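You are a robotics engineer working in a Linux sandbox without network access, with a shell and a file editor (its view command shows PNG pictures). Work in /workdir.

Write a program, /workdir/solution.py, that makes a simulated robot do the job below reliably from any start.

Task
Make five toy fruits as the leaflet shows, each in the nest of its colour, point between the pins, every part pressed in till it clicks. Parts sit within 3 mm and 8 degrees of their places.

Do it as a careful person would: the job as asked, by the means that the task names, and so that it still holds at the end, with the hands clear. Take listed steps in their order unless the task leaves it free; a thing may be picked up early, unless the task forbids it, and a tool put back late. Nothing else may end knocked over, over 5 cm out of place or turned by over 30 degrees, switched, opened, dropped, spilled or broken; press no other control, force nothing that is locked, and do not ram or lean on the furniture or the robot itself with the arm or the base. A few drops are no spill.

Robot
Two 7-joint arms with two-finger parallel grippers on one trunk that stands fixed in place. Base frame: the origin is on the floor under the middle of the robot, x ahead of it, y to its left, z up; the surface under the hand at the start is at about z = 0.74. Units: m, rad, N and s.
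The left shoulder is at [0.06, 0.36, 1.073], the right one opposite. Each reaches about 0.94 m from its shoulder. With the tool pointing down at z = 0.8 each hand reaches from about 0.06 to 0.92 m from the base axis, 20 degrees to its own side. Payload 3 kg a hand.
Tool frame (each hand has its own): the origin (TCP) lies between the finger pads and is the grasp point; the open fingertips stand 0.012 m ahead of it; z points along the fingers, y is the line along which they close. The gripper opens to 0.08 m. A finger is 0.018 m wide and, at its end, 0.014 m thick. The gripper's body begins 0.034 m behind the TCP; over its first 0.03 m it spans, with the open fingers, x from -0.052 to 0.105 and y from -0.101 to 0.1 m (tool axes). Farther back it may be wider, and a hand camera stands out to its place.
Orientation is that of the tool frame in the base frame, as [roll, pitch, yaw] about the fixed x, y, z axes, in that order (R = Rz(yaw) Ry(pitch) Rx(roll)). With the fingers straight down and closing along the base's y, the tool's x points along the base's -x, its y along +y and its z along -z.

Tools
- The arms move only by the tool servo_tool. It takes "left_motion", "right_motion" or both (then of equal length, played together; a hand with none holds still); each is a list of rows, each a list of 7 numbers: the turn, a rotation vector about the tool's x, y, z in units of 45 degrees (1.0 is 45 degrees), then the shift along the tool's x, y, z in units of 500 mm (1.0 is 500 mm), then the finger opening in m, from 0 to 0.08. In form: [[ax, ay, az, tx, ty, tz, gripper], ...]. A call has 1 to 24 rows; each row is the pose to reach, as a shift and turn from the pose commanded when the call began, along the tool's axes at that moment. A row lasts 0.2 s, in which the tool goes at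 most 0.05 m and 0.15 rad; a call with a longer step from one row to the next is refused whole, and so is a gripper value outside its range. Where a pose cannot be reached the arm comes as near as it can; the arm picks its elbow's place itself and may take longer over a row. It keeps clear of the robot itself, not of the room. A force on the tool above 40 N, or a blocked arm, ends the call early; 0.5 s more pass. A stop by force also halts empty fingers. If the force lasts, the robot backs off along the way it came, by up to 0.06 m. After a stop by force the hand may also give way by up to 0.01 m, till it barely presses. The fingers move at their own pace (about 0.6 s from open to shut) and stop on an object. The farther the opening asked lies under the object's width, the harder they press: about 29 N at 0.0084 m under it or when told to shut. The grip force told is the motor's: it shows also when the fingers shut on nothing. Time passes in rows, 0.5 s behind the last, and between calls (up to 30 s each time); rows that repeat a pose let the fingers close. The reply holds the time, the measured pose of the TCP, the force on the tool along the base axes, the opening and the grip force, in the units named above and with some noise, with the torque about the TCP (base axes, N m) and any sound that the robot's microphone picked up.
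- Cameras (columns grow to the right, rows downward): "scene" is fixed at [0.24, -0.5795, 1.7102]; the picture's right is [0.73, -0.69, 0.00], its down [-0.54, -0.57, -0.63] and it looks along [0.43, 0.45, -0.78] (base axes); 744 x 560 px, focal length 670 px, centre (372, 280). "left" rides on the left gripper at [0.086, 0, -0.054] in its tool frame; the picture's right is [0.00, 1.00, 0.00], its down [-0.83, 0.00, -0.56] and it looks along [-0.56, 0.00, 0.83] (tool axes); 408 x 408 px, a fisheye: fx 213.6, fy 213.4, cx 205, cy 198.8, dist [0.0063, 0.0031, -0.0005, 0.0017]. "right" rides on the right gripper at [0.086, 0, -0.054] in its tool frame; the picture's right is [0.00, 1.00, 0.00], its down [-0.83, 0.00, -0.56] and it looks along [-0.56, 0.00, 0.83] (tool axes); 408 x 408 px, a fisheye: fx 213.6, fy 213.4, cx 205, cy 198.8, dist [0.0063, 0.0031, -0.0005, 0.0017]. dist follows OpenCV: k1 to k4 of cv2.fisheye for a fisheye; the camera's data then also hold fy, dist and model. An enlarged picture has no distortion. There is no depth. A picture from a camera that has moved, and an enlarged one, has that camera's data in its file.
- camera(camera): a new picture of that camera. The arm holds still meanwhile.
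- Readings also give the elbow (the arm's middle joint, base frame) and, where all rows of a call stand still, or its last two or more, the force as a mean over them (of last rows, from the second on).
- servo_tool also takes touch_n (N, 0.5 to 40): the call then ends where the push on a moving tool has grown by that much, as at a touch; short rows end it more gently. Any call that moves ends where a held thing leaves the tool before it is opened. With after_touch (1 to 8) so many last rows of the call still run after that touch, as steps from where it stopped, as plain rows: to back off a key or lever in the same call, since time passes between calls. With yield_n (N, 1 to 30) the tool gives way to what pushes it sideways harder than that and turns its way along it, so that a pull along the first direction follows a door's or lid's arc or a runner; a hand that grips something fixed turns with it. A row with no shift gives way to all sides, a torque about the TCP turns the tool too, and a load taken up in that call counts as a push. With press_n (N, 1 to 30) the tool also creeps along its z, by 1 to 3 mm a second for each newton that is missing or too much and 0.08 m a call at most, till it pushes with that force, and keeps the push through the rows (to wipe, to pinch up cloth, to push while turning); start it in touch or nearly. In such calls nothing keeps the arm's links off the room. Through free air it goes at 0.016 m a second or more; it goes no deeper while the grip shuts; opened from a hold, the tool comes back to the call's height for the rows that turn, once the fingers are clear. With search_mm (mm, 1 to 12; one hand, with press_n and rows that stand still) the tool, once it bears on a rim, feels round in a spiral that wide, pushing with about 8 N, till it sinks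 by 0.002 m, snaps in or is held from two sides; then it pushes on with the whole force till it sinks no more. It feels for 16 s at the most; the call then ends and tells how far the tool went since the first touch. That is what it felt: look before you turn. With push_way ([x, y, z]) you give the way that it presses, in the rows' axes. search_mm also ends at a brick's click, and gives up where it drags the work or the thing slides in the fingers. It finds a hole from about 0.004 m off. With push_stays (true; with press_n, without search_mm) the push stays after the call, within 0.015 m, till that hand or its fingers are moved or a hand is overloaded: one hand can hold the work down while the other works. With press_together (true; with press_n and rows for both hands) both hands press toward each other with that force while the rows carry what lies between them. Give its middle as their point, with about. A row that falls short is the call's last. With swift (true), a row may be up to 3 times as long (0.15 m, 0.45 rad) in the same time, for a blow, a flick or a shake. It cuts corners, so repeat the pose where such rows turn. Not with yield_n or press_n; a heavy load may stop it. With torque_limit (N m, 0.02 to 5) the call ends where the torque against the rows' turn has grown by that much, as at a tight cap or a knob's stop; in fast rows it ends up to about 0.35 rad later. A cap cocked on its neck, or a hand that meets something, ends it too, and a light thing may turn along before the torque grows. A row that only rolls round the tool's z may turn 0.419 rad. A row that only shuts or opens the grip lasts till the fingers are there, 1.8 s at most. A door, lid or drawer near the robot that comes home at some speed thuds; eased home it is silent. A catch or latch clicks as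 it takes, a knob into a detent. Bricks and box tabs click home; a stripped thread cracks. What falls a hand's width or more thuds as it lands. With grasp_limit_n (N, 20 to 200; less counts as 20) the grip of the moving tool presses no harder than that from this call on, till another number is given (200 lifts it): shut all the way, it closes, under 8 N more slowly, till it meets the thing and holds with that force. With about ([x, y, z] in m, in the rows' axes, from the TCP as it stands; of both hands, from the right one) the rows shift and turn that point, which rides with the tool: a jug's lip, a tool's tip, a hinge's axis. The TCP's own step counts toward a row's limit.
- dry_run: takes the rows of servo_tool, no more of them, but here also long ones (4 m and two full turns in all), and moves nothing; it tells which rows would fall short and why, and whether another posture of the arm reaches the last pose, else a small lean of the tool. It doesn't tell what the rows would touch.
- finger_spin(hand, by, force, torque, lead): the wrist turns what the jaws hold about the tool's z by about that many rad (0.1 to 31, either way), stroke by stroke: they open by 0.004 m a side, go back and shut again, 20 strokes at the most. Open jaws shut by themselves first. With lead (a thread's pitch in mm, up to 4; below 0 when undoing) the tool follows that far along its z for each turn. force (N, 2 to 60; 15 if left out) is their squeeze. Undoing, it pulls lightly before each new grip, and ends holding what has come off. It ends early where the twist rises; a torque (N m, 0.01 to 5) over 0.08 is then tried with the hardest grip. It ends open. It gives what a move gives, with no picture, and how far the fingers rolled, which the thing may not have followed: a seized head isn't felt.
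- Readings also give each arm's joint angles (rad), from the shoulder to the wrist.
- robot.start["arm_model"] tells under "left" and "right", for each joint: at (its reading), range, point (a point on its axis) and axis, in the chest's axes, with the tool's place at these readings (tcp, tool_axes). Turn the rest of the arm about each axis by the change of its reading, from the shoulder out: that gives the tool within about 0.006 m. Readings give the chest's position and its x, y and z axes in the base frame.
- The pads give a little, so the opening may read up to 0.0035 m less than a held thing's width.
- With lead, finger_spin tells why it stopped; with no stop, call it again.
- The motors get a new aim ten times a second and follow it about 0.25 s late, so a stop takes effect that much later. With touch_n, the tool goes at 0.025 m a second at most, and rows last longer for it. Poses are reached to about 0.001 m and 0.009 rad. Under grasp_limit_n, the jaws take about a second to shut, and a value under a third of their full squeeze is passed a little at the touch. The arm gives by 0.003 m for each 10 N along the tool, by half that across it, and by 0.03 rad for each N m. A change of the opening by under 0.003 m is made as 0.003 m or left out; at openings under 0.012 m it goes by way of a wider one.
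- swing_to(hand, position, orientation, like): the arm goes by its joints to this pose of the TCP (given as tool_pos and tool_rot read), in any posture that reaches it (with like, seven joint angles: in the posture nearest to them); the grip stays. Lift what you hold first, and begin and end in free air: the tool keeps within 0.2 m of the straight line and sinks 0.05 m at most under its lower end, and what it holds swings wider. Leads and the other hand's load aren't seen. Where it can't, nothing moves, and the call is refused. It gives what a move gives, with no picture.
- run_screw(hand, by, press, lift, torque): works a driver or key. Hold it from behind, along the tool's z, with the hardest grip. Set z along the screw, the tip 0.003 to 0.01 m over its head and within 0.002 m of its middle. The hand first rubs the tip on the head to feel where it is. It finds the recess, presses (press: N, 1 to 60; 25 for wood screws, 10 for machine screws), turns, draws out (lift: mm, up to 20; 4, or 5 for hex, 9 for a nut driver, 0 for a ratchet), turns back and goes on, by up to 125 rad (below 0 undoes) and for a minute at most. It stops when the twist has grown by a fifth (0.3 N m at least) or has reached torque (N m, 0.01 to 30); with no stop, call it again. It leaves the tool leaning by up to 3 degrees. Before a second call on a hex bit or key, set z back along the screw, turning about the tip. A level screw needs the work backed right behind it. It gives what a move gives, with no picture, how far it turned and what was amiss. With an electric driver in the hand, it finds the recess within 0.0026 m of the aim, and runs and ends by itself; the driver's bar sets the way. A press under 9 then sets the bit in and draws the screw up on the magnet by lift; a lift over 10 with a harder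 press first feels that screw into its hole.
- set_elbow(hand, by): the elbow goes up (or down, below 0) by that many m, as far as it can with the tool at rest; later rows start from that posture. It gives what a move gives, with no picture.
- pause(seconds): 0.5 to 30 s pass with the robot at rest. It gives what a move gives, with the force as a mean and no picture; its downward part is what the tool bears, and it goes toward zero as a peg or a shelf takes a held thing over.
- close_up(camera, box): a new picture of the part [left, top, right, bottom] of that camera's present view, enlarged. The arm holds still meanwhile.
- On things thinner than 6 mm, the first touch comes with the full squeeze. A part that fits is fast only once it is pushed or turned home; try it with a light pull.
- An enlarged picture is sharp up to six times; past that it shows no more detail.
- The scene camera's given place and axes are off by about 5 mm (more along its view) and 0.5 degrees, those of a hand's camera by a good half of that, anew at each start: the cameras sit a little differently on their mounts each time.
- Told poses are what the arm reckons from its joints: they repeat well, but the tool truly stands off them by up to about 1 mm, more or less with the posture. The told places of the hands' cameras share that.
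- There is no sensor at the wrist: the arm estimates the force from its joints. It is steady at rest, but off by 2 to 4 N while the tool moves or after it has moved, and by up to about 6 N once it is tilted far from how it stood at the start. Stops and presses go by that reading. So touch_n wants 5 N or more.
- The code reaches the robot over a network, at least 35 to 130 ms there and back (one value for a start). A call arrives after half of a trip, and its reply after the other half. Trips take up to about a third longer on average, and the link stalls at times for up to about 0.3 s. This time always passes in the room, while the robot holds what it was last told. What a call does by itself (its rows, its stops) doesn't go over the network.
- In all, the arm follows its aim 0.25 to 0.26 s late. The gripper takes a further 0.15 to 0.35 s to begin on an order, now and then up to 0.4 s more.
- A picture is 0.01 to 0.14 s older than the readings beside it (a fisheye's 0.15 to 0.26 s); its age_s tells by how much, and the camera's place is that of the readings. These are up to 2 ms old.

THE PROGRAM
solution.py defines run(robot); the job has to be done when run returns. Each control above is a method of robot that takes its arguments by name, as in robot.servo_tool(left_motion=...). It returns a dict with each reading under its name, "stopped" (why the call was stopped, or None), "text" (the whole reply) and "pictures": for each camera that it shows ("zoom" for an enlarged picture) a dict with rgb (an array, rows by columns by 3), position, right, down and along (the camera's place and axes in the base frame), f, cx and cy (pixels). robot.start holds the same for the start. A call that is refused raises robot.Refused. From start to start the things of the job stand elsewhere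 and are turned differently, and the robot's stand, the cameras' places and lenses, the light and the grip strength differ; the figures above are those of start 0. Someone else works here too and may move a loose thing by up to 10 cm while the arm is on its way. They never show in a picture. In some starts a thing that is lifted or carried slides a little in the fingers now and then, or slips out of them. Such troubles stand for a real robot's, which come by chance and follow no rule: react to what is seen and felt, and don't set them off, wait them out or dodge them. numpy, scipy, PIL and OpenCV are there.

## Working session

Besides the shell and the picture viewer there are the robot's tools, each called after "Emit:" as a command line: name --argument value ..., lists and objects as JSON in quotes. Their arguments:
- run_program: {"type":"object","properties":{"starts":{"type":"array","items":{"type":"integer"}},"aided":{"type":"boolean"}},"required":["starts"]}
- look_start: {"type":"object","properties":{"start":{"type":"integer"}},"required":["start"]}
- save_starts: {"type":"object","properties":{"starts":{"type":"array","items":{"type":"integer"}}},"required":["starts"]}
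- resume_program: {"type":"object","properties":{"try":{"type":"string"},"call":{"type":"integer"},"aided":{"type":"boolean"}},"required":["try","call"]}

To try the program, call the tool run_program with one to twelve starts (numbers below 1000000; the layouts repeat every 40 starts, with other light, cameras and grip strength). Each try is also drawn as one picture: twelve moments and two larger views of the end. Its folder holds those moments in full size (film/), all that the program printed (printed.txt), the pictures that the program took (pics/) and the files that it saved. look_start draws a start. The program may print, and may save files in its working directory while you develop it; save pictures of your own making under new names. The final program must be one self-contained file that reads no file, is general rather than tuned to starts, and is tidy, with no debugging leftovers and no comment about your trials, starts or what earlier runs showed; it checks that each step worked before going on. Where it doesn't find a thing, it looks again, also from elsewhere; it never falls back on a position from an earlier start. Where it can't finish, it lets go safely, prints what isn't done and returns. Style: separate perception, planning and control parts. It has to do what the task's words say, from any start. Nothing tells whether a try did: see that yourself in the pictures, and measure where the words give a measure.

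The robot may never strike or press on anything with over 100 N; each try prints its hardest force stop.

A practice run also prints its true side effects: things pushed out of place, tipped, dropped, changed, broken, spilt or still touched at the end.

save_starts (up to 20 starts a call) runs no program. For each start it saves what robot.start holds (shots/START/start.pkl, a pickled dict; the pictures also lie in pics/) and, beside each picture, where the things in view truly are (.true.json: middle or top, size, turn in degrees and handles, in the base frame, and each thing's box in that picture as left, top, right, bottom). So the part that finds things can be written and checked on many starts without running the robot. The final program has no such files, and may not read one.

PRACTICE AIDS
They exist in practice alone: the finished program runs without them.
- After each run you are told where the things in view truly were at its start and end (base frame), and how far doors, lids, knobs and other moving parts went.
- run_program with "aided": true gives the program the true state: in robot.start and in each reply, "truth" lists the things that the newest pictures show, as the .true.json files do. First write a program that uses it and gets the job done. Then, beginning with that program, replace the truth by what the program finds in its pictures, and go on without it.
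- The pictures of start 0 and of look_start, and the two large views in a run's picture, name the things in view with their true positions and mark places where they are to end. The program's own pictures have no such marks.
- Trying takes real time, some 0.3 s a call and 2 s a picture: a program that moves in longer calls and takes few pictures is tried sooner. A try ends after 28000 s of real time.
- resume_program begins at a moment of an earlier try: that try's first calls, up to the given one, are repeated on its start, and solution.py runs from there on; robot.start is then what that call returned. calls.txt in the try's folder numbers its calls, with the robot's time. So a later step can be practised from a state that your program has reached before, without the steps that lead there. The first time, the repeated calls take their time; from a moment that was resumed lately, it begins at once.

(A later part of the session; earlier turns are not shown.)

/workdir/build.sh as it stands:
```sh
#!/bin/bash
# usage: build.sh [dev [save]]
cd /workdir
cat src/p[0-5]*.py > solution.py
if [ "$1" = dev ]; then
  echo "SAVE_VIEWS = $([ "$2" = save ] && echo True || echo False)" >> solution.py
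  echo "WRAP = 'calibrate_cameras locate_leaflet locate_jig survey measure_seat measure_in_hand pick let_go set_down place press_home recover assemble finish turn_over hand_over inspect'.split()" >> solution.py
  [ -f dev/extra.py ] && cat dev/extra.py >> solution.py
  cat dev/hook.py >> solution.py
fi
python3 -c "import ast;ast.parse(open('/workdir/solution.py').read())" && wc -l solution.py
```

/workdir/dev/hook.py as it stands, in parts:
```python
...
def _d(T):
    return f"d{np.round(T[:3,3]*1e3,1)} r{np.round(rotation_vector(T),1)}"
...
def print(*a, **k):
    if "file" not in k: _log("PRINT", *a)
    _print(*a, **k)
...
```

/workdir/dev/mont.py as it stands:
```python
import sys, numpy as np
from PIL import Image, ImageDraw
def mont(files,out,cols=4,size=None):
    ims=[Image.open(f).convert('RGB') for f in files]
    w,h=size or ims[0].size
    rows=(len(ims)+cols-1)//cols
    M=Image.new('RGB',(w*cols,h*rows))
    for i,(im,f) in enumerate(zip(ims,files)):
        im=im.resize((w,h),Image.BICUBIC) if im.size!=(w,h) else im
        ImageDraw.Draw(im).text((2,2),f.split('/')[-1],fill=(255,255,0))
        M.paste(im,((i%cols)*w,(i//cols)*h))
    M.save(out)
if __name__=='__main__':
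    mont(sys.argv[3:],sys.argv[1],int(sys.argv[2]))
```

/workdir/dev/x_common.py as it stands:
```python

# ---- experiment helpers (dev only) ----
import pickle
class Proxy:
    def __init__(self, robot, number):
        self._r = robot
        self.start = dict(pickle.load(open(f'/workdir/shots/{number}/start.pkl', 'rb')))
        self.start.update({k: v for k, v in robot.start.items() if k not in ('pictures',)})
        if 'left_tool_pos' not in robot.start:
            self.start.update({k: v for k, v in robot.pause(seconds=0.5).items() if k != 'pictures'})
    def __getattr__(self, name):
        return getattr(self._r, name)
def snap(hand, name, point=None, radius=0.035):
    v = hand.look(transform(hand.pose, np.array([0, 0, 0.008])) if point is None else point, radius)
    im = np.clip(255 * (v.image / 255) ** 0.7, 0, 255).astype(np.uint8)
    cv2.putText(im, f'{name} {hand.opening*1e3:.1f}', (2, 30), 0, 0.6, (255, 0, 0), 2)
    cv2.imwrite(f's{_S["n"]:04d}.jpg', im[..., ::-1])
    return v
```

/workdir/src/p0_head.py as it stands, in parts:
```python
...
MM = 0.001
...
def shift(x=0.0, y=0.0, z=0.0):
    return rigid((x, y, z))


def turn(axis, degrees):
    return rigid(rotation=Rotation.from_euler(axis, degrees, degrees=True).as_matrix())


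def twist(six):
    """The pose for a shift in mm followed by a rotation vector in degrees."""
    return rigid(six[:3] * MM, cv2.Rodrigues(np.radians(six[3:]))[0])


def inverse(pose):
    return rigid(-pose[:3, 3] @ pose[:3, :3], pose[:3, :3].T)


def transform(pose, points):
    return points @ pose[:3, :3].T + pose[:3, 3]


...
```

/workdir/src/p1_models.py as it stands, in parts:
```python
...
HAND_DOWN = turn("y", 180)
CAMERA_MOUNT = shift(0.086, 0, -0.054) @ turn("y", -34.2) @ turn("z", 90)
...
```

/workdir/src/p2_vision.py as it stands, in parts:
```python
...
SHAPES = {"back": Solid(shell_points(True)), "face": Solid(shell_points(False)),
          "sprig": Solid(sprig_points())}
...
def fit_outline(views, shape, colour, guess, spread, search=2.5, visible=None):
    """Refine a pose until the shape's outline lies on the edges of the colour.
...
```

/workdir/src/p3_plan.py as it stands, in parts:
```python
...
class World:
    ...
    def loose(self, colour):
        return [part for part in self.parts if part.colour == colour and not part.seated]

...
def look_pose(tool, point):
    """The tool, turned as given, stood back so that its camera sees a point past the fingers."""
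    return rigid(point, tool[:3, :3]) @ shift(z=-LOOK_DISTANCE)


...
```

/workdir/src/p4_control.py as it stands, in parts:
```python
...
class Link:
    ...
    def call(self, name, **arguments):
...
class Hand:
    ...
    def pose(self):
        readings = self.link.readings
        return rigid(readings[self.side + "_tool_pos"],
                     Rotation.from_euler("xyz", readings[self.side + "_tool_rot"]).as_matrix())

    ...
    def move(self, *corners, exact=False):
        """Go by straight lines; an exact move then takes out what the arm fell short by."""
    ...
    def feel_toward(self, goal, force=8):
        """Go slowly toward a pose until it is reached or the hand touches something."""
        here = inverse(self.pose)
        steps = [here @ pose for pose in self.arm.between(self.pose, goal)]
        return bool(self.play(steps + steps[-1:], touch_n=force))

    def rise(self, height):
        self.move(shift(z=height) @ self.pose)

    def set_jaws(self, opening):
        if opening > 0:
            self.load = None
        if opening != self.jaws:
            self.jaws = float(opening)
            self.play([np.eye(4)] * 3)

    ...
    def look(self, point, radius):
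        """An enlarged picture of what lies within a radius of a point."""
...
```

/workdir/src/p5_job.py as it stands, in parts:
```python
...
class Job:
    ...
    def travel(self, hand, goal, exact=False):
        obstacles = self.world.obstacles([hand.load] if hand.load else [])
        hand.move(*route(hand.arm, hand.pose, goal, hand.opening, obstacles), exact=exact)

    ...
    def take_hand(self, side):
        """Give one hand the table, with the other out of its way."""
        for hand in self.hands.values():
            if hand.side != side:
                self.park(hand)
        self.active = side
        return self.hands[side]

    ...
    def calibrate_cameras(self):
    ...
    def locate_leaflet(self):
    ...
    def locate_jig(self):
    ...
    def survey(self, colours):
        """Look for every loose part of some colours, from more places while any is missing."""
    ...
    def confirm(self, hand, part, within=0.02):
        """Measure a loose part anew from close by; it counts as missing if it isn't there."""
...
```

Emit:
resume_program --try "014_start2" --call 329 --aided true

```text
start 2: the program ran to its end; ended at 473 s after 27 calls; force stops 0; side effects: fruit sprig yellow is still touched; picture: runs/015_start2/film.png
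truly, at the start (base frame, m): orange back shell middle [0.733, 0.192, 0.752], turned -66.0 degrees; dark leaf sprig middle [0.766, 0.026, 0.758], turned -80.0 degrees; orange face shell middle [0.644, -0.43, 0.768], turned -115.0 degrees; yellow back shell middle [0.852, 0.123, 0.752], turned -106.0 degrees; dark leaf sprig middle [0.772, -0.034, 0.758], turned -91.0 degrees; yellow face shell middle [0.705, -0.462, 0.768], turned -60.0 degrees; red back shell middle [0.736, 0.132, 0.752], turned -21.0 degrees; dark leaf sprig middle [0.779, -0.097, 0.758], turned -82.0 degrees; red face shell middle [0.58, -0.421, 0.768], turned -85.0 degrees; purple back shell middle [0.841, 0.187, 0.752], turned 69.0 degrees; dark leaf sprig middle [0.786, -0.159, 0.758], turned -76.0 degrees; purple face shell middle [0.586, -0.489, 0.768], turned -145.0 degrees; green back shell middle [0.791, 0.155, 0.752], turned -151.0 degrees; dark leaf sprig middle [0.792, -0.219, 0.758], turned -87.0 degrees; green face shell middle [0.651, -0.493, 0.768], turned -80.0 degrees; sprig rest middle [0.779, -0.097, 0.748], turned -84.0 degrees
truly, at the end (base frame, m): orange back shell middle [0.678, -0.01, 0.762], turned -90.0 degrees; dark leaf sprig middle [0.655, -0.01, 0.771], turned -91.0 degrees; orange face shell middle [0.678, -0.01, 0.78], turned -89.0 degrees; yellow back shell middle [0.678, -0.072, 0.762], turned -91.0 degrees; dark leaf sprig middle [0.653, -0.045, 0.798], turned -92.0 degrees; yellow face shell middle [0.705, -0.462, 0.768], turned -60.0 degrees; red back shell middle [0.678, -0.134, 0.762], turned -90.0 degrees; dark leaf sprig middle [0.779, -0.097, 0.758], turned -82.0 degrees; red face shell middle [0.58, -0.421, 0.768], turned -85.0 degrees; purple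 back shell middle [0.678, -0.196, 0.762], turned -90.0 degrees; dark leaf sprig middle [0.786, -0.159, 0.758], turned -76.0 degrees; purple face shell middle [0.586, -0.489, 0.768], turned -145.0 degrees; green back shell middle [0.575, -0.169, 0.748], turned 82.0 degrees; dark leaf sprig middle [0.792, -0.219, 0.758], turned -87.0 degrees; green face shell middle [0.651, -0.493, 0.768], turned -80.0 degrees; sprig rest middle [0.779, -0.097, 0.748], turned -84.0 degrees
calls 27 time 472.5
```

```bash
cd /workdir/runs/015_start2 && python3 ../../dev/mont.py /tmp/m.png 4 s0*.jpg
```

```text
(no output)
```

View /tmp/m.png

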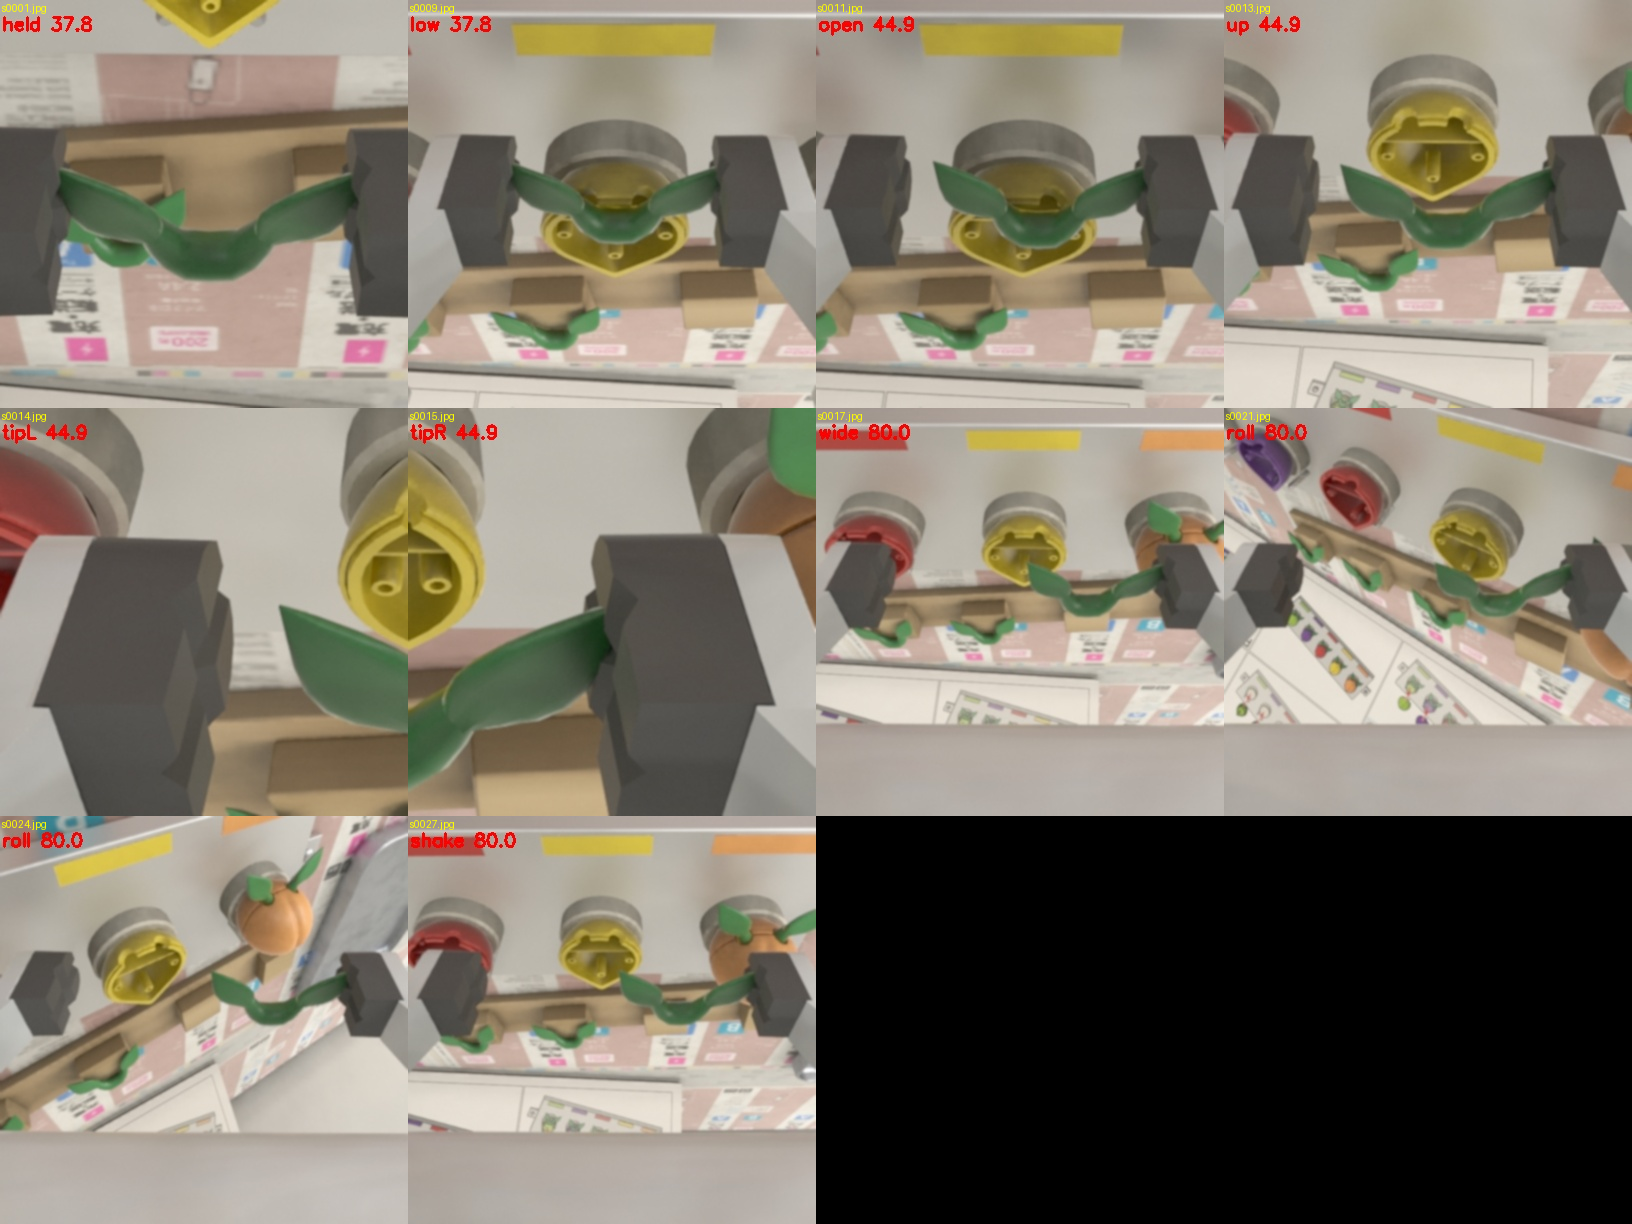

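```bash
cd /workdir && cat dev/x_common.py > dev/extra.py; cat >> dev/extra.py <<'EOF'
def run(robot):
    job = Job(Proxy(robot, 2)); hand = job.hands['right']; hand.jaws = 0.0
    hand.mount = CAMERA_MOUNT @ twist(np.array([1.8, 0, -3.3, 0, -0.2, -0.1]))
    hand.set_jaws(0.06); snap(hand, 'open')
    base = shift(0.52, -0.05, 0.83) @ turn('y', 35) @ HAND_DOWN
    hand.move(shift(z=0.83 - hand.pose[2, 3]) @ hand.pose, base)
    snap(hand, 'over')
    for z in (0.764, 0.761, 0.758, 0.755, 0.753):
        g = shift(z=z - 0.83) @ base
        st = hand.feel_toward(g, 12); print(z, st, hand.pose[2, 3], job.link.readings['right_wrist_force'])
        snap(hand, f'z{z}')
        if st: break
    hand.rise(0.002); hand.set_jaws(0.08); snap(hand, 'wide', radius=0.05)
    hand.rise(0.03); snap(hand, 'up', radius=0.05)
EOF
./build.sh dev
```

```text
1400 solution.py
```

Emit:
resume_program --try "014_start2" --call 329

```text
start 2: the program ran to its end; ended at 462 s after 19 calls; force stops 0; side effects: none; picture: runs/016_start2/film.png
truly, at the start (base frame, m): orange back shell middle [0.733, 0.192, 0.752], turned -66.0 degrees; dark leaf sprig middle [0.766, 0.026, 0.758], turned -80.0 degrees; orange face shell middle [0.644, -0.43, 0.768], turned -115.0 degrees; yellow back shell middle [0.852, 0.123, 0.752], turned -106.0 degrees; dark leaf sprig middle [0.772, -0.034, 0.758], turned -91.0 degrees; yellow face shell middle [0.705, -0.462, 0.768], turned -60.0 degrees; red back shell middle [0.736, 0.132, 0.752], turned -21.0 degrees; dark leaf sprig middle [0.779, -0.097, 0.758], turned -82.0 degrees; red face shell middle [0.58, -0.421, 0.768], turned -85.0 degrees; purple back shell middle [0.841, 0.187, 0.752], turned 69.0 degrees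; dark leaf sprig middle [0.786, -0.159, 0.758], turned -76.0 degrees; purple face shell middle [0.586, -0.489, 0.768], turned -145.0 degrees; green back shell middle [0.791, 0.155, 0.752], turned -151.0 degrees; dark leaf sprig middle [0.792, -0.219, 0.758], turned -87.0 degrees; green face shell middle [0.651, -0.493, 0.768], turned -80.0 degrees; sprig rest middle [0.779, -0.097, 0.748], turned -84.0 degrees
truly, at the end (base frame, m): orange back shell middle [0.678, -0.01, 0.762], turned -90.0 degrees; dark leaf sprig middle [0.655, -0.01, 0.771], turned -91.0 degrees; orange face shell middle [0.678, -0.01, 0.78], turned -89.0 degrees; yellow back shell middle [0.678, -0.072, 0.762], turned -91.0 degrees; dark leaf sprig middle [0.683, -0.073, 0.773], turned -107.0 degrees; yellow face shell middle [0.705, -0.462, 0.768], turned -60.0 degrees; red back shell middle [0.678, -0.134, 0.762], turned -90.0 degrees; dark leaf sprig middle [0.779, -0.097, 0.758], turned -82.0 degrees; red face shell middle [0.58, -0.421, 0.768], turned -85.0 degrees; purple back shell middle [0.678, -0.196, 0.762], turned -90.0 degrees; dark leaf sprig middle [0.786, -0.159, 0.758], turned -76.0 degrees; purple face shell middle [0.586, -0.489, 0.768], turned -145.0 degrees; green back shell middle [0.575, -0.169, 0.748], turned 82.0 degrees; dark leaf sprig middle [0.792, -0.219, 0.758], turned -87.0 degrees; green face shell middle [0.651, -0.493, 0.768], turned -80.0 degrees; sprig rest middle [0.779, -0.097, 0.748], turned -84.0 degrees
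0.764 False 0.7639 [0.3, 0.7, 2.4]
0.761 False 0.761 [0.5, 1.2, 2.5]
0.758 False 0.7578 [1.7, 1.2, 2.4]
0.755 False 0.7556 [1.7, 1.5, 2.9]
0.753 False 0.7551 [-0.7, -0.6, 10.5]
calls 19 time 462.1
```

```bash
cd /workdir/runs/016_start2 && python3 ../../dev/mont.py /tmp/m.png 5 s0*.jpg
```

```text
(no output)
```

View /tmp/m.png

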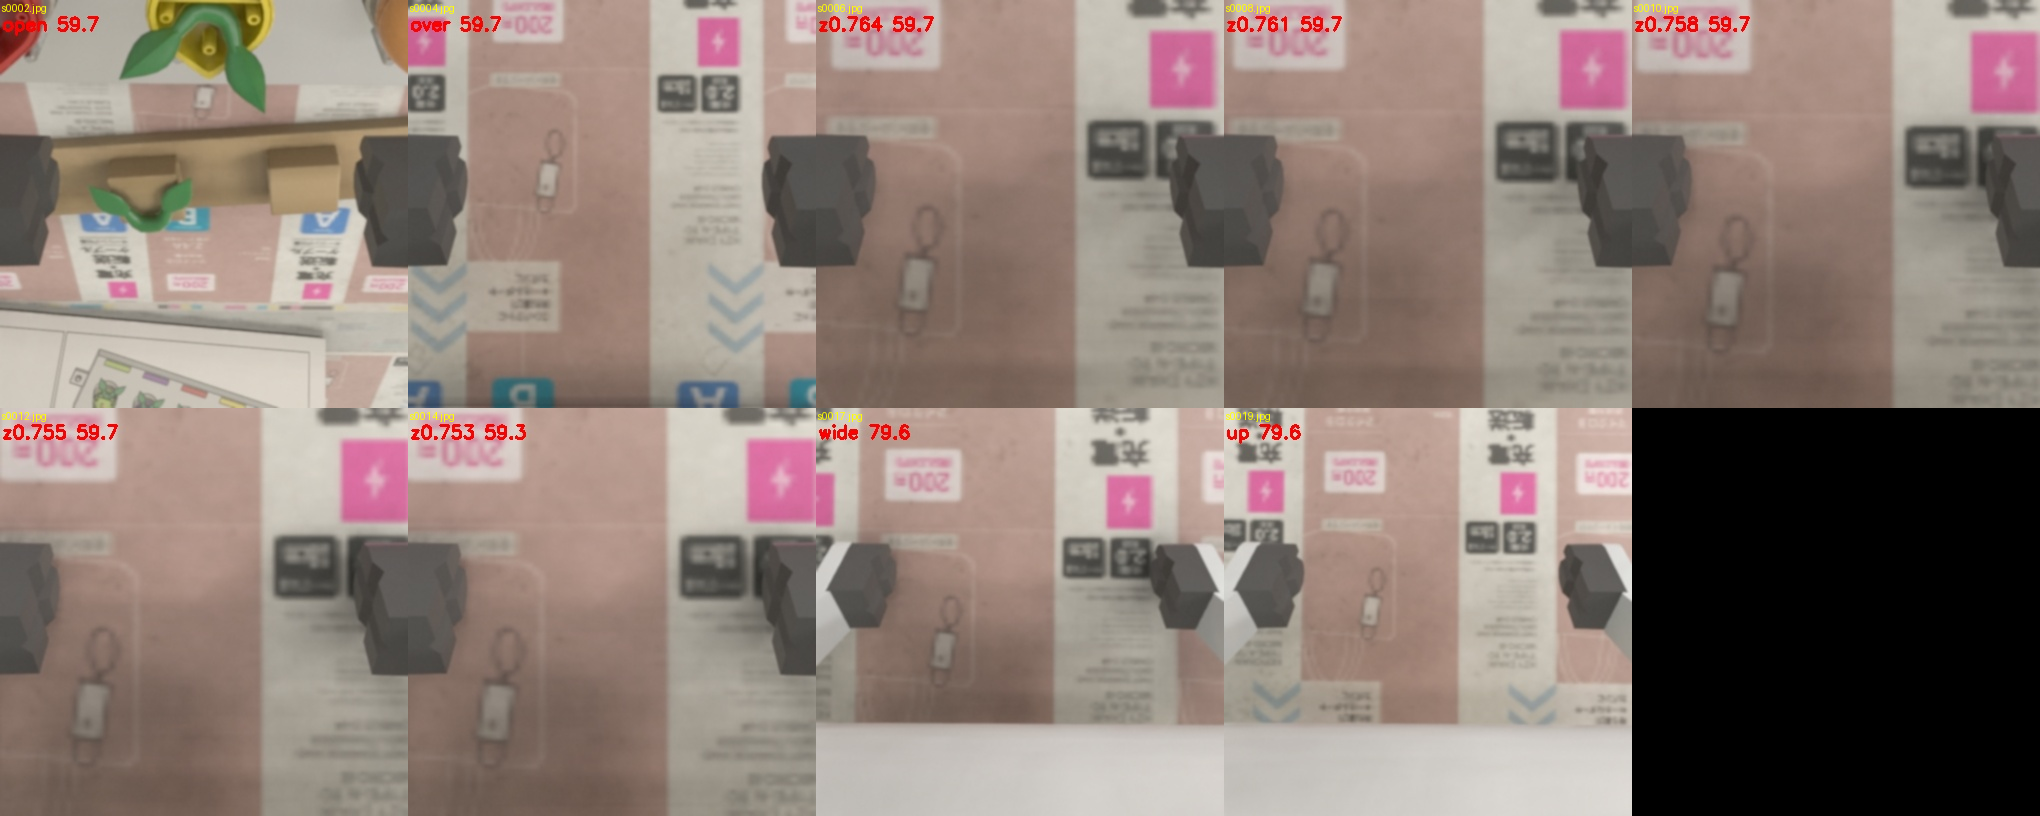

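```bash
cd /workdir && cat dev/x_common.py > dev/extra.py; cat >> dev/extra.py <<'EOF'
def run(robot):
    job = Job(Proxy(robot, 2)); hand = job.hands['right']; hand.jaws = 0.045
    hand.mount = CAMERA_MOUNT @ twist(np.array([1.8, 0, -3.3, 0, -0.2, -0.1]))
    snap(hand, 'open')
    base = shift(0.52, -0.05, 0.83) @ turn('y', 35) @ HAND_DOWN
    hand.move(shift(z=0.83 - hand.pose[2, 3]) @ hand.pose, base)
    snap(hand, 'over')
    for z in (0.764, 0.761, 0.758, 0.756):
        g = shift(z=z - 0.83) @ base
        st = hand.feel_toward(g, 12); print(z, st, hand.pose[2, 3], job.link.readings['right_wrist_force'])
        snap(hand, f'z{z}')
        if st: break
    hand.set_jaws(0.08); snap(hand, 'wide', radius=0.05)
    hand.rise(0.03); snap(hand, 'up', radius=0.05)
EOF
./build.sh dev
```

```text
1400 solution.py
```

Emit:
resume_program --try "014_start2" --call 340

```text
start 2: the program ran to its end; ended at 471 s after 15 calls; force stops 0; side effects: none; picture: runs/017_start2/film.png
truly, at the start (base frame, m): orange back shell middle [0.733, 0.192, 0.752], turned -66.0 degrees; dark leaf sprig middle [0.766, 0.026, 0.758], turned -80.0 degrees; orange face shell middle [0.644, -0.43, 0.768], turned -115.0 degrees; yellow back shell middle [0.852, 0.123, 0.752], turned -106.0 degrees; dark leaf sprig middle [0.772, -0.034, 0.758], turned -91.0 degrees; yellow face shell middle [0.705, -0.462, 0.768], turned -60.0 degrees; red back shell middle [0.736, 0.132, 0.752], turned -21.0 degrees; dark leaf sprig middle [0.779, -0.097, 0.758], turned -82.0 degrees; red face shell middle [0.58, -0.421, 0.768], turned -85.0 degrees; purple back shell middle [0.841, 0.187, 0.752], turned 69.0 degrees; dark leaf sprig middle [0.786, -0.159, 0.758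], turned -76.0 degrees; purple face shell middle [0.586, -0.489, 0.768], turned -145.0 degrees; green back shell middle [0.791, 0.155, 0.752], turned -151.0 degrees; dark leaf sprig middle [0.792, -0.219, 0.758], turned -87.0 degrees; green face shell middle [0.651, -0.493, 0.768], turned -80.0 degrees; sprig rest middle [0.779, -0.097, 0.748], turned -84.0 degrees
truly, at the end (base frame, m): orange back shell middle [0.678, -0.01, 0.762], turned -90.0 degrees; dark leaf sprig middle [0.655, -0.01, 0.771], turned -91.0 degrees; orange face shell middle [0.678, -0.01, 0.78], turned -89.0 degrees; yellow back shell middle [0.678, -0.072, 0.762], turned -91.0 degrees; dark leaf sprig middle [0.654, -0.072, 0.772], turned -89.0 degrees; yellow face shell middle [0.705, -0.462, 0.768], turned -60.0 degrees; red back shell middle [0.678, -0.134, 0.762], turned -90.0 degrees; dark leaf sprig middle [0.779, -0.097, 0.758], turned -82.0 degrees; red face shell middle [0.58, -0.421, 0.768], turned -85.0 degrees; purple back shell middle [0.678, -0.196, 0.762], turned -90.0 degrees; dark leaf sprig middle [0.786, -0.159, 0.758], turned -76.0 degrees; purple face shell middle [0.586, -0.489, 0.768], turned -145.0 degrees; green back shell middle [0.575, -0.169, 0.748], turned 82.0 degrees; dark leaf sprig middle [0.792, -0.219, 0.758], turned -87.0 degrees; green face shell middle [0.651, -0.493, 0.768], turned -80.0 degrees; sprig rest middle [0.779, -0.097, 0.748], turned -84.0 degrees
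0.764 False 0.7633 [1.0, 0.3, 1.3]
0.761 False 0.7614 [1.1, 0.0, 1.7]
0.758 False 0.7582 [1.4, -0.9, 2.4]
0.756 False 0.7555 [1.2, 0.0, 2.5]
calls 15 time 470.6
```

```bash
cd /workdir/runs/017_start2 && python3 ../../dev/mont.py /tmp/m.png 4 s0*.jpg
```

```text
(no output)
```

View /tmp/m.png

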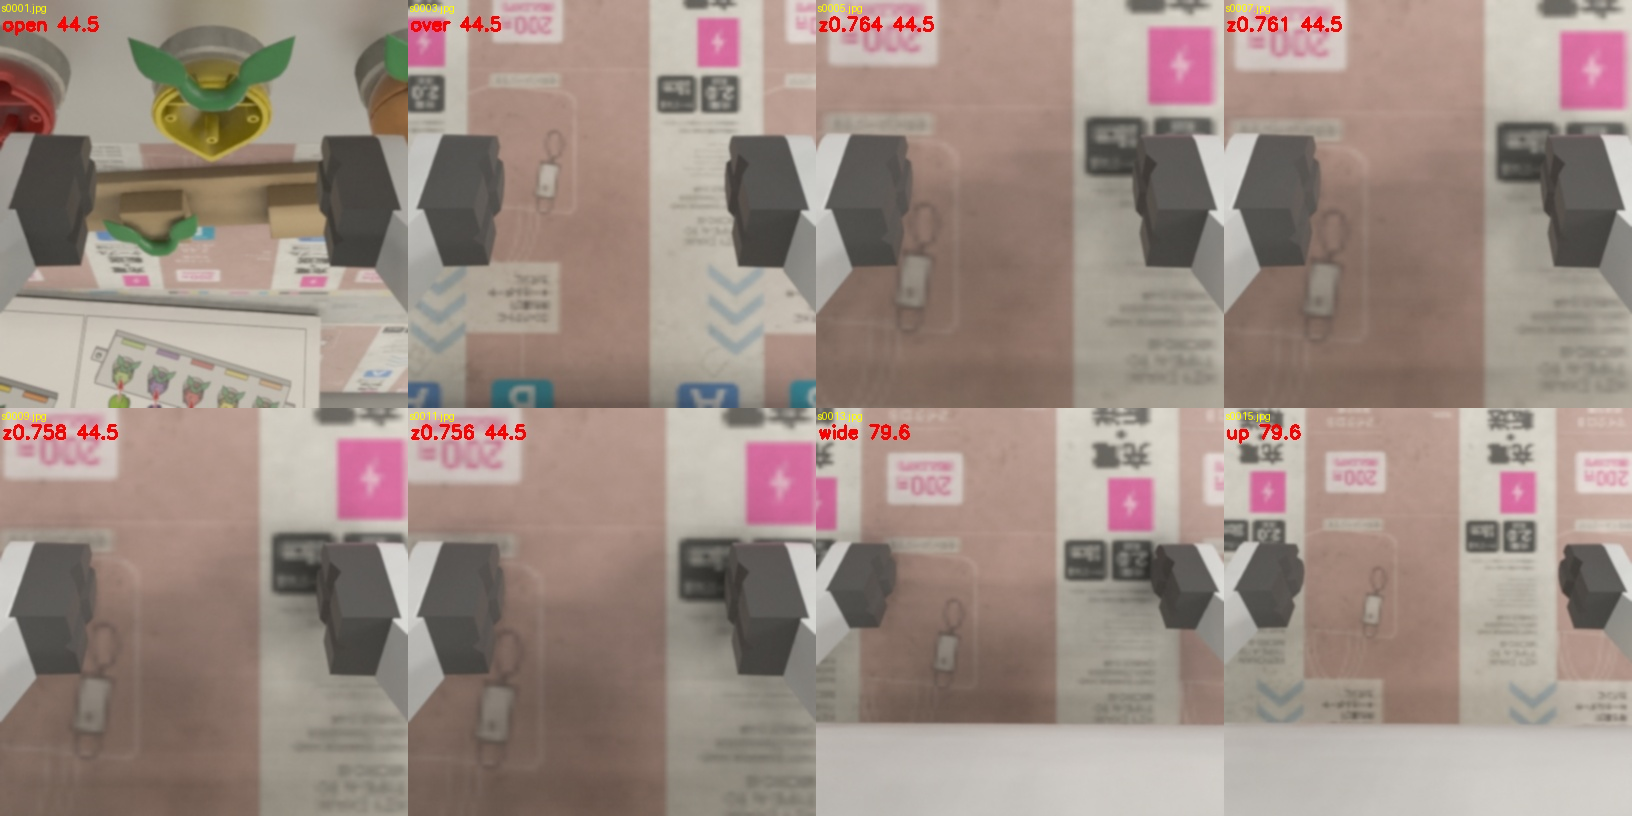

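```bash
cd /workdir && cat dev/x_common.py > dev/extra.py; cat >> dev/extra.py <<'EOF'
def run(robot):
    job = Job(robot); job.calibrate_cameras(); job.locate_leaflet(); job.locate_jig(); job.survey(['leaf'])
    w = job.world; sprigs = sorted(w.loose('leaf'), key=lambda p: p.pose[1, 3]); hand = job.take_hand('right')
    trials = [(d, x) for x in (-10, -12) for d in (3, 4, 5, 5.5, 6, 6.5, 7, 7.5, 8, 8.5, 9, 9.5, 10, 10.5)]
    part = sprigs.pop(0)
    for d, x in trials:
        def tool(): return part.pose @ shift(x * MM, 0, 0.5 * MM) @ HAND_DOWN @ shift(z=-d * MM)
        hand.set_jaws(0.06)
        job.travel(hand, look_pose(tool(), part.pose[:3, 3]))
        try:
            job.confirm(hand, part)
            assert part.pose[2, 3] > 0.755
        except (Trouble, AssertionError):
            snap(hand, 'lost', radius=0.05)
            base = shift(0.48, -0.1 - 0.05 * len(sprigs), 0.83) @ turn('y', 40) @ HAND_DOWN
            job.travel(hand, base); snap(hand, 'over', radius=0.05)
            for z in (0.764, 0.76, 0.756):
                hand.feel_toward(shift(z=z - 0.83) @ base, 12); snap(hand, f'z{z}', radius=0.05)
            hand.rise(0.03); snap(hand, 'up', radius=0.05)
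            if not sprigs: return
            part = sprigs.pop(0); job.travel(hand, look_pose(tool(), part.pose[:3, 3])); job.confirm(hand, part)
        t = tool(); hand.set_jaws(0.045); hand.move(t @ shift(z=-0.02)); hand.move(t, exact=True)
        rel = inverse(hand.pose) @ part.pose
        hand.set_jaws(0.0); o1 = hand.opening
        hand.rise(0.01); job.link.call('pause', seconds=8); o2 = hand.opening
        f = fit_outline([hand.look(hand.pose[:3, 3], 0.03)], SHAPES['sprig'], 'leaf', hand.pose @ rel, np.array([3, 1, 3, 3, 8, 8.]))
        m = inverse(hand.pose) @ f.pose
        hand.move(shift(z=0.3 * MM) @ t, exact=True); hand.set_jaws(0.046); hand.rise(0.02)
        tips = transform(m, np.array([[-14.33, 19.82, -0.29], [-14.33, -19.82, -0.29]]) * MM) / MM
        print(d, x, f'open {o1*1e3:.1f} {o2*1e3:.1f}', 'slide', _d(inverse(rel) @ m), 'tips', np.round(tips[:, [0, 2]].ravel(), 1))
EOF
./build.sh dev
```

```text
1416 solution.py
```

Emit:
run_program --starts '[7,1]' --aided true

```text
start 7: the program ran to its end; ended at 811 s after 515 calls; force stops 0; side effects: none; picture: runs/018_start7/film.png
truly, at the start (base frame, m): orange back shell middle [0.506, 0.132, 0.752], turned -79.0 degrees; dark leaf sprig middle [0.779, -0.048, 0.758], turned -93.0 degrees; orange face shell middle [0.632, -0.484, 0.768], turned -130.0 degrees; yellow back shell middle [0.607, 0.039, 0.752], turned -119.0 degrees; dark leaf sprig middle [0.771, -0.108, 0.758], turned -104.0 degrees; yellow face shell middle [0.683, -0.531, 0.768], turned -75.0 degrees; red back shell middle [0.496, 0.072, 0.752], turned -34.0 degrees; dark leaf sprig middle [0.763, -0.171, 0.758], turned -95.0 degrees; red face shell middle [0.573, -0.459, 0.768],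 turned -100.0 degrees; purple back shell middle [0.611, 0.104, 0.752], turned 56.0 degrees; dark leaf sprig middle [0.755, -0.233, 0.758], turned -89.0 degrees; purple face shell middle [0.561, -0.526, 0.768], turned -160.0 degrees; green back shell middle [0.554, 0.083, 0.752], turned -164.0 degrees; dark leaf sprig middle [0.747, -0.293, 0.758], turned -100.0 degrees; green face shell middle [0.622, -0.546, 0.768], turned -95.0 degrees; sprig rest middle [0.763, -0.17, 0.748], turned -97.0 degrees
truly, at the end (base frame, m): orange back shell middle [0.506, 0.132, 0.752], turned -79.0 degrees; dark leaf sprig middle [0.78, -0.046, 0.758], turned -93.0 degrees; orange face shell middle [0.632, -0.484, 0.768], turned -130.0 degrees; yellow back shell middle [0.607, 0.039, 0.752], turned -119.0 degrees; dark leaf sprig middle [0.772, -0.106, 0.758], turned -104.0 degrees; yellow face shell middle [0.683, -0.531, 0.768], turned -75.0 degrees; red back shell middle [0.496, 0.072, 0.752], turned -34.0 degrees; dark leaf sprig middle [0.764, -0.169, 0.758], turned -95.0 degrees; purple back shell middle [0.611, 0.104, 0.752], turned 56.0 degrees; dark leaf sprig middle [0.801, -0.232, 0.742], turned -36.0 degrees; purple face shell middle [0.561, -0.526, 0.768], turned -160.0 degrees; green back shell middle [0.554, 0.083, 0.752], turned -164.0 degrees; dark leaf sprig middle [0.75, -0.234, 0.758], turned -106.0 degrees; green face shell middle [0.622, -0.546, 0.768], turned -95.0 degrees; sprig rest middle [0.764, -0.169, 0.748], turned -97.0 degrees; leaflet middle [0.956, -0.335, 0.873], turned -88.0 degrees
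3 -10 open 38.8 38.8 slide d[-0.9  0.1  0.5] r[-0.6 -0.4 -0.1] tips [5.  3.7 5.1 3.5]
4 -10 open 38.8 38.8 slide d[-0.9 -0.1  0.8] r[ 0.1 -0.4 -0.8] tips [5.1 4.1 5.7 4.3]
5 -10 open 38.8 38.8 slide d[-0.7 -0.2  0.5] r[-0.1 -0.5 -0.7] tips [4.3 5.1 4.9 5. ]
5.5 -10 open 38.8 38.8 slide d[-0.3  0.2  0. ] r[ 0.5  0.1 -1.1] tips [4.  6.3 4.7 6.7]
6 -10 open 38.8 38.8 slide d[ 0.6  0.1 -0.5] r[ 0.2  1.4 -1. ] tips [3.7 6.9 4.2 7. ]
6.5 -10 open 38.8 38.8 slide d[ 0.5  0.2 -0.7] r[ 0.3  0.9 -0.7] tips [3.7 7.3 4.2 7.4]
7 -10 open 38.8 38.8 slide d[ 0.4 -0.3 -0. ] r[ 0.  -0.8  0.6] tips [4.3 8.4 3.8 8.3]
7.5 -10 open 38.8 38.8 slide d[ 0.2 -0.3  0.3] r[ 0.1 -0.6  0.7] tips [4.  8.4 3.4 8.4]
8 -10 open 38.8 38.8 slide d[0.1 0.1 0.3] r[ 0.1 -0.6 -1. ] tips [4.3 8.9 4.7 8.9]
8.5 -10 open 38.8 38.8 slide d[0.2 0.1 0. ] r[ 0.3 -0.2 -0.5] tips [3.7 9.2 3.9 9.4]
9 -10 open 38.8 38.8 slide d[ 0.  -0.4  0.3] r[-0.1 -0.5  1. ] tips [4.5 9.2 3.8 9.2]
9.5 -10 open 38.8 38.8 slide d[0.2 0.3 0.2] r[-0.  -0.3  0. ] tips [ 4.2 10.4  4.2 10.4]
10 -10 open 38.8 38.8 slide d[0.2 0.  0.3] r[ 0.  -0.6  0.7] tips [ 4.3 10.8  3.6 10.7]
10.5 -10 open 38.8 38.8 slide d[ 0.5 -0.4  0.4] r[-0.2 -0.6 -0.3] tips [ 4.2 10.9  4.4 10.7]
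3 -12 open 38.8 38.8 slide d[-2.  -0.3  0.9] r[-0.2  0.2  0.1] tips [4.4 3.3 4.3 3. ]
4 -12 open 38.8 38.8 slide d[-1.2  0.2  0.5] r[ 0.4 -0.7 -0.4] tips [3.2 4.8 3.3 4.9]
5 -12 open 38.8 38.8 slide d[-0.5 -0.   0.5] r[-0.3 -0.7 -0.5] tips [2.5 6.2 2.7 6. ]
5.5 -12 open 38.8 38.4 slide d[ 0.4 -0.1 -1.6] r[0.2 3.9 0.1] tips [2.3 7.2 2.3 7.1]
6 -12 open 39.1 39.1 slide d[-5.2 -0.9  4.8] r[ 4.4 -8.1 -2.6] tips [6.4 2.4 8.  5.5]
6.5 -12 open 38.8 38.8 slide d[ 0.9 -0.3 -0.3] r[ 1.1 -1.9  1.7] tips [2.  8.  0.7 8.6]
7 -12 open 38.8 38.8 slide d[-1.3 -0.6  3. ] r[-7.2  0.  -3.1] tips [3.  8.4 5.2 3.5]
7.5 -12 open 38.8 38.8 slide d[ 1.2 -0.3 -0.3] r[-1.6  0.2 -0. ] tips [0.5 9.5 0.7 8.5]
8 -12 open 38.8 38.8 slide d[-2.5  0.4  0.8] r[-2.1 -2.4 -1.3] tips [4.7 8.8 5.3 7.4]
8.5 -12 open 38.8 38.8 slide d[0.5 0.5 0.2] r[-0.2 -0.8 -1. ] tips [1.1 9.9 1.9 9.7]
9 -12 open 38.8 38.8 slide d[-2.6  0.3  1.1] r[-2.9 -3.8  0.5] tips [ 4.6 10.5  4.4  8.6]
9.5 -12 open 38.8 38.8 slide d[1.5 0.5 0.1] r[-0.2 -0.2  0.5] tips [ 1.3 10.9  1.1 10.8]
10 -12 open 38.8 38.8 slide d[0.1 0.  0.1] r[ 0.3 -0.6  0.7] tips [ 2.7 10.6  2.1 10.7]
10.5 -12 open 38.4 38.4 slide d[-0.1 -2.2 -0.2] r[ -1.9   0.2 -10.8] tips [-0.8 12.4  7.  11.3]
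calls 515 time 811.2

start 1: the program ran to its end; ended at 829 s after 528 calls; force stops 0; side effects: none; picture: runs/018_start1/film.png
truly, at the start (base frame, m): orange back shell middle [0.621, 0.127, 0.752], turned -55.0 degrees; dark leaf sprig middle [0.763, -0.05, 0.758], turned -80.0 degrees; orange face shell middle [0.778, -0.445, 0.768], turned -122.0 degrees; yellow back shell middle [0.751, 0.082, 0.752], turned -95.0 degrees; dark leaf sprig middle [0.769, -0.111, 0.758], turned -91.0 degrees; yellow face shell middle [0.834, -0.484, 0.768], turned -67.0 degrees; red back shell middle [0.636, 0.069, 0.752], turned -10.0 degrees; dark leaf sprig middle [0.776, -0.173, 0.758], turned -82.0 degrees; red face shell middle [0.716, -0.428, 0.768], turned -92.0 degrees; purple back shell middle [0.728, 0.143, 0.752], turned 80.0 degrees; dark leaf sprig middle [0.782, -0.236, 0.758], turned -76.0 degrees; purple face shell middle [0.713, -0.496, 0.768], turned -152.0 degrees; green back shell middle [0.685, 0.102, 0.752], turned -140.0 degrees; dark leaf sprig middle [0.788, -0.296, 0.758], turned -87.0 degrees; green face shell middle [0.777, -0.508, 0.768], turned -87.0 degrees; sprig rest middle [0.776, -0.173, 0.748], turned -84.0 degrees
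truly, at the end (base frame, m): orange back shell middle [0.621, 0.127, 0.752], turned -55.0 degrees; dark leaf sprig middle [0.773, -0.052, 0.752], turned -82.0 degrees; orange face shell middle [0.778, -0.445, 0.768], turned -122.0 degrees; yellow back shell middle [0.751, 0.082, 0.752], turned -95.0 degrees; dark leaf sprig middle [0.767, -0.112, 0.758], turned -91.0 degrees; yellow face shell middle [0.834, -0.484, 0.768], turned -67.0 degrees; red back shell middle [0.636, 0.069, 0.752], turned -10.0 degrees; dark leaf sprig middle [0.777, -0.177, 0.758], turned -90.0 degrees; red face shell middle [0.716, -0.428, 0.768], turned -92.0 degrees; purple back shell middle [0.728, 0.143, 0.752], turned 80.0 degrees; dark leaf sprig middle [0.827, -0.23, 0.742], turned -41.0 degrees; purple face shell middle [0.713, -0.496, 0.768], turned -152.0 degrees; green back shell middle [0.685, 0.102, 0.752], turned -140.0 degrees; dark leaf sprig middle [0.835, -0.266, 0.742], turned 80.0 degrees; green face shell middle [0.777, -0.508, 0.768], turned -87.0 degrees; sprig rest middle [0.773, -0.174, 0.748], turned -78.0 degrees
3 -10 open 38.5 38.5 slide d[-0.2  0.1  0.4] r[ 0.1 -0.8 -0.7] tips [4.2 3.4 4.5 3.5]
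4 -10 open 38.5 38.5 slide d[-1.  -0.4  0.4] r[ 0.2 -0.5  0.6] tips [5.5 3.4 5.3 3.7]
5 -10 open 38.5 38.5 slide d[-0.6  0.2  0.8] r[-0.1 -0.3 -0.9] tips [4.7 4.5 5.3 4.6]
5.5 -10 open 38.2 38.2 slide d[-0.  -0.3 -0.9] r[0.6 4.4 1. ] tips [4.9 5.9 4.2 6.7]
6 -10 open 26.3 26.3 slide d[0. 0. 0.] r[0. 0. 0.] tips [3.6 6.9 3.8 6.9]
6.5 -10 open 38.5 38.5 slide d[ 0.4 -0.2  0.1] r[-0.3 -1.1 -0.8] tips [3.3 8.6 4.1 8.4]
7 -10 open 38.9 38.9 slide d[ 0.8  0.2 -0.7] r[0.  1.1 0.3] tips [3.6 7.5 3.4 7.5]
7.5 -10 open 38.5 38.5 slide d[ 0.5 -0.   0. ] r[-0.4 -0.7 -1.3] tips [3.  9.2 3.9 9.1]
8 -10 open 38.5 38.5 slide d[ 0.6 -0.  -0.1] r[-1.  -0.8 -2. ] tips [3.2 9.2 4.5 8.6]
8.5 -10 open 38.5 38.5 slide d[ 0.1 -0.2  0.2] r[-0.4 -0.5 -0.9] tips [4.2 9.  4.7 8.9]
9 -10 open 38.5 38.5 slide d[ 0.1 -0.1  0.1] r[-0.4 -0.2  0. ] tips [ 4.4 10.   4.5  9.9]
9.5 -10 open 38.5 38.5 slide d[0.1 0.2 0.1] r[-0.6 -0.8 -1.1] tips [ 4.  10.7  4.6 10.4]
10 -10 open 38.5 38.5 slide d[-0.1 -0.1  0.2] r[-0.2 -0.6  0.5] tips [ 4.4 10.4  3.9 10.3]
10.5 -10 open 38.5 38.5 slide d[ 0.6 -0.3  0.1] r[ 0.1 -0.3  0.7] tips [ 3.4 11.5  2.9 11.4]
3 -12 open 38.5 38.5 slide d[ 0.2 -0.   0.3] r[-0.3 -0.4 -0.7] tips [1.6 3.7 2.4 3.5]
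4 -12 open 38.5 38.5 slide d[-1.2 -0.2  0.7] r[-0.2 -0.2 -0.5] tips [3.3 4.1 3.7 4.1]
5 -12 open 38.5 38.5 slide d[0.3 0.5 0.6] r[-0.6 -0.4 -0.9] tips [1.9 5.5 2.4 5.2]
5.5 -12 open 38.9 38.9 slide d[ 0.2 -0.3 -0.6] r[-0.1  1.3  0.5] tips [1.7 7.4 1.5 7.2]
6 -12 open 38.9 38.5 slide d[ 0.5  0.  -0.4] r[ 0.1  0.3 -2.9] tips [0.5 7.4 2.5 7.3]
6.5 -12 open 38.9 38.5 slide d[-0.5  0.1 -0.8] r[ 0.3  2.7 -0.3] tips [2.6 6.8 3.  7. ]
7 -12 open 38.5 38.5 slide d[ 0.6 -0.1 -0.1] r[-0.2 -0.8 -0.4] tips [1.9 8.1 2.3 7.9]
7.5 -12 open 38.5 38.5 slide d[ 0.  -0.  -0.5] r[-0.3 -0.2 -1. ] tips [1.5 8.6 2.3 8.3]
8 -12 open 38.5 38.5 slide d[ 0.1  0.  -0.2] r[-0.4 -0.8 -1.2] tips [0.8 9.2 1.7 8.9]
8.5 -12 open 38.5 38.5 slide d[0.1 0.1 0.1] r[-0.3  0.1 -1.1] tips [2.2 9.3 2.8 9.1]
9 -12 open 38.5 38.5 slide d[ 0.1 -0.1  0.3] r[-0.2 -0.3  0.3] tips [ 2.1 10.   2.1  9.8]
9.5 -12 open 38.5 38.5 slide d[ 0.7  0.1 -0.2] r[-0.3 -0.1 -1.7] tips [ 0.8 10.7  1.9 10.6]
10 -12 open 38.5 38.5 slide d[ 0. -0.  0.] r[-0.2 -0.4 -0.8] tips [ 1.7 11.1  2.5 11. ]
10.5 -12 open 38.5 38.5 slide d[-0.4 -0.5 -0.1] r[-0.2 -0.2 -0.5] tips [ 2.9 11.7  3.4 11.6]
calls 528 time 828.5
```

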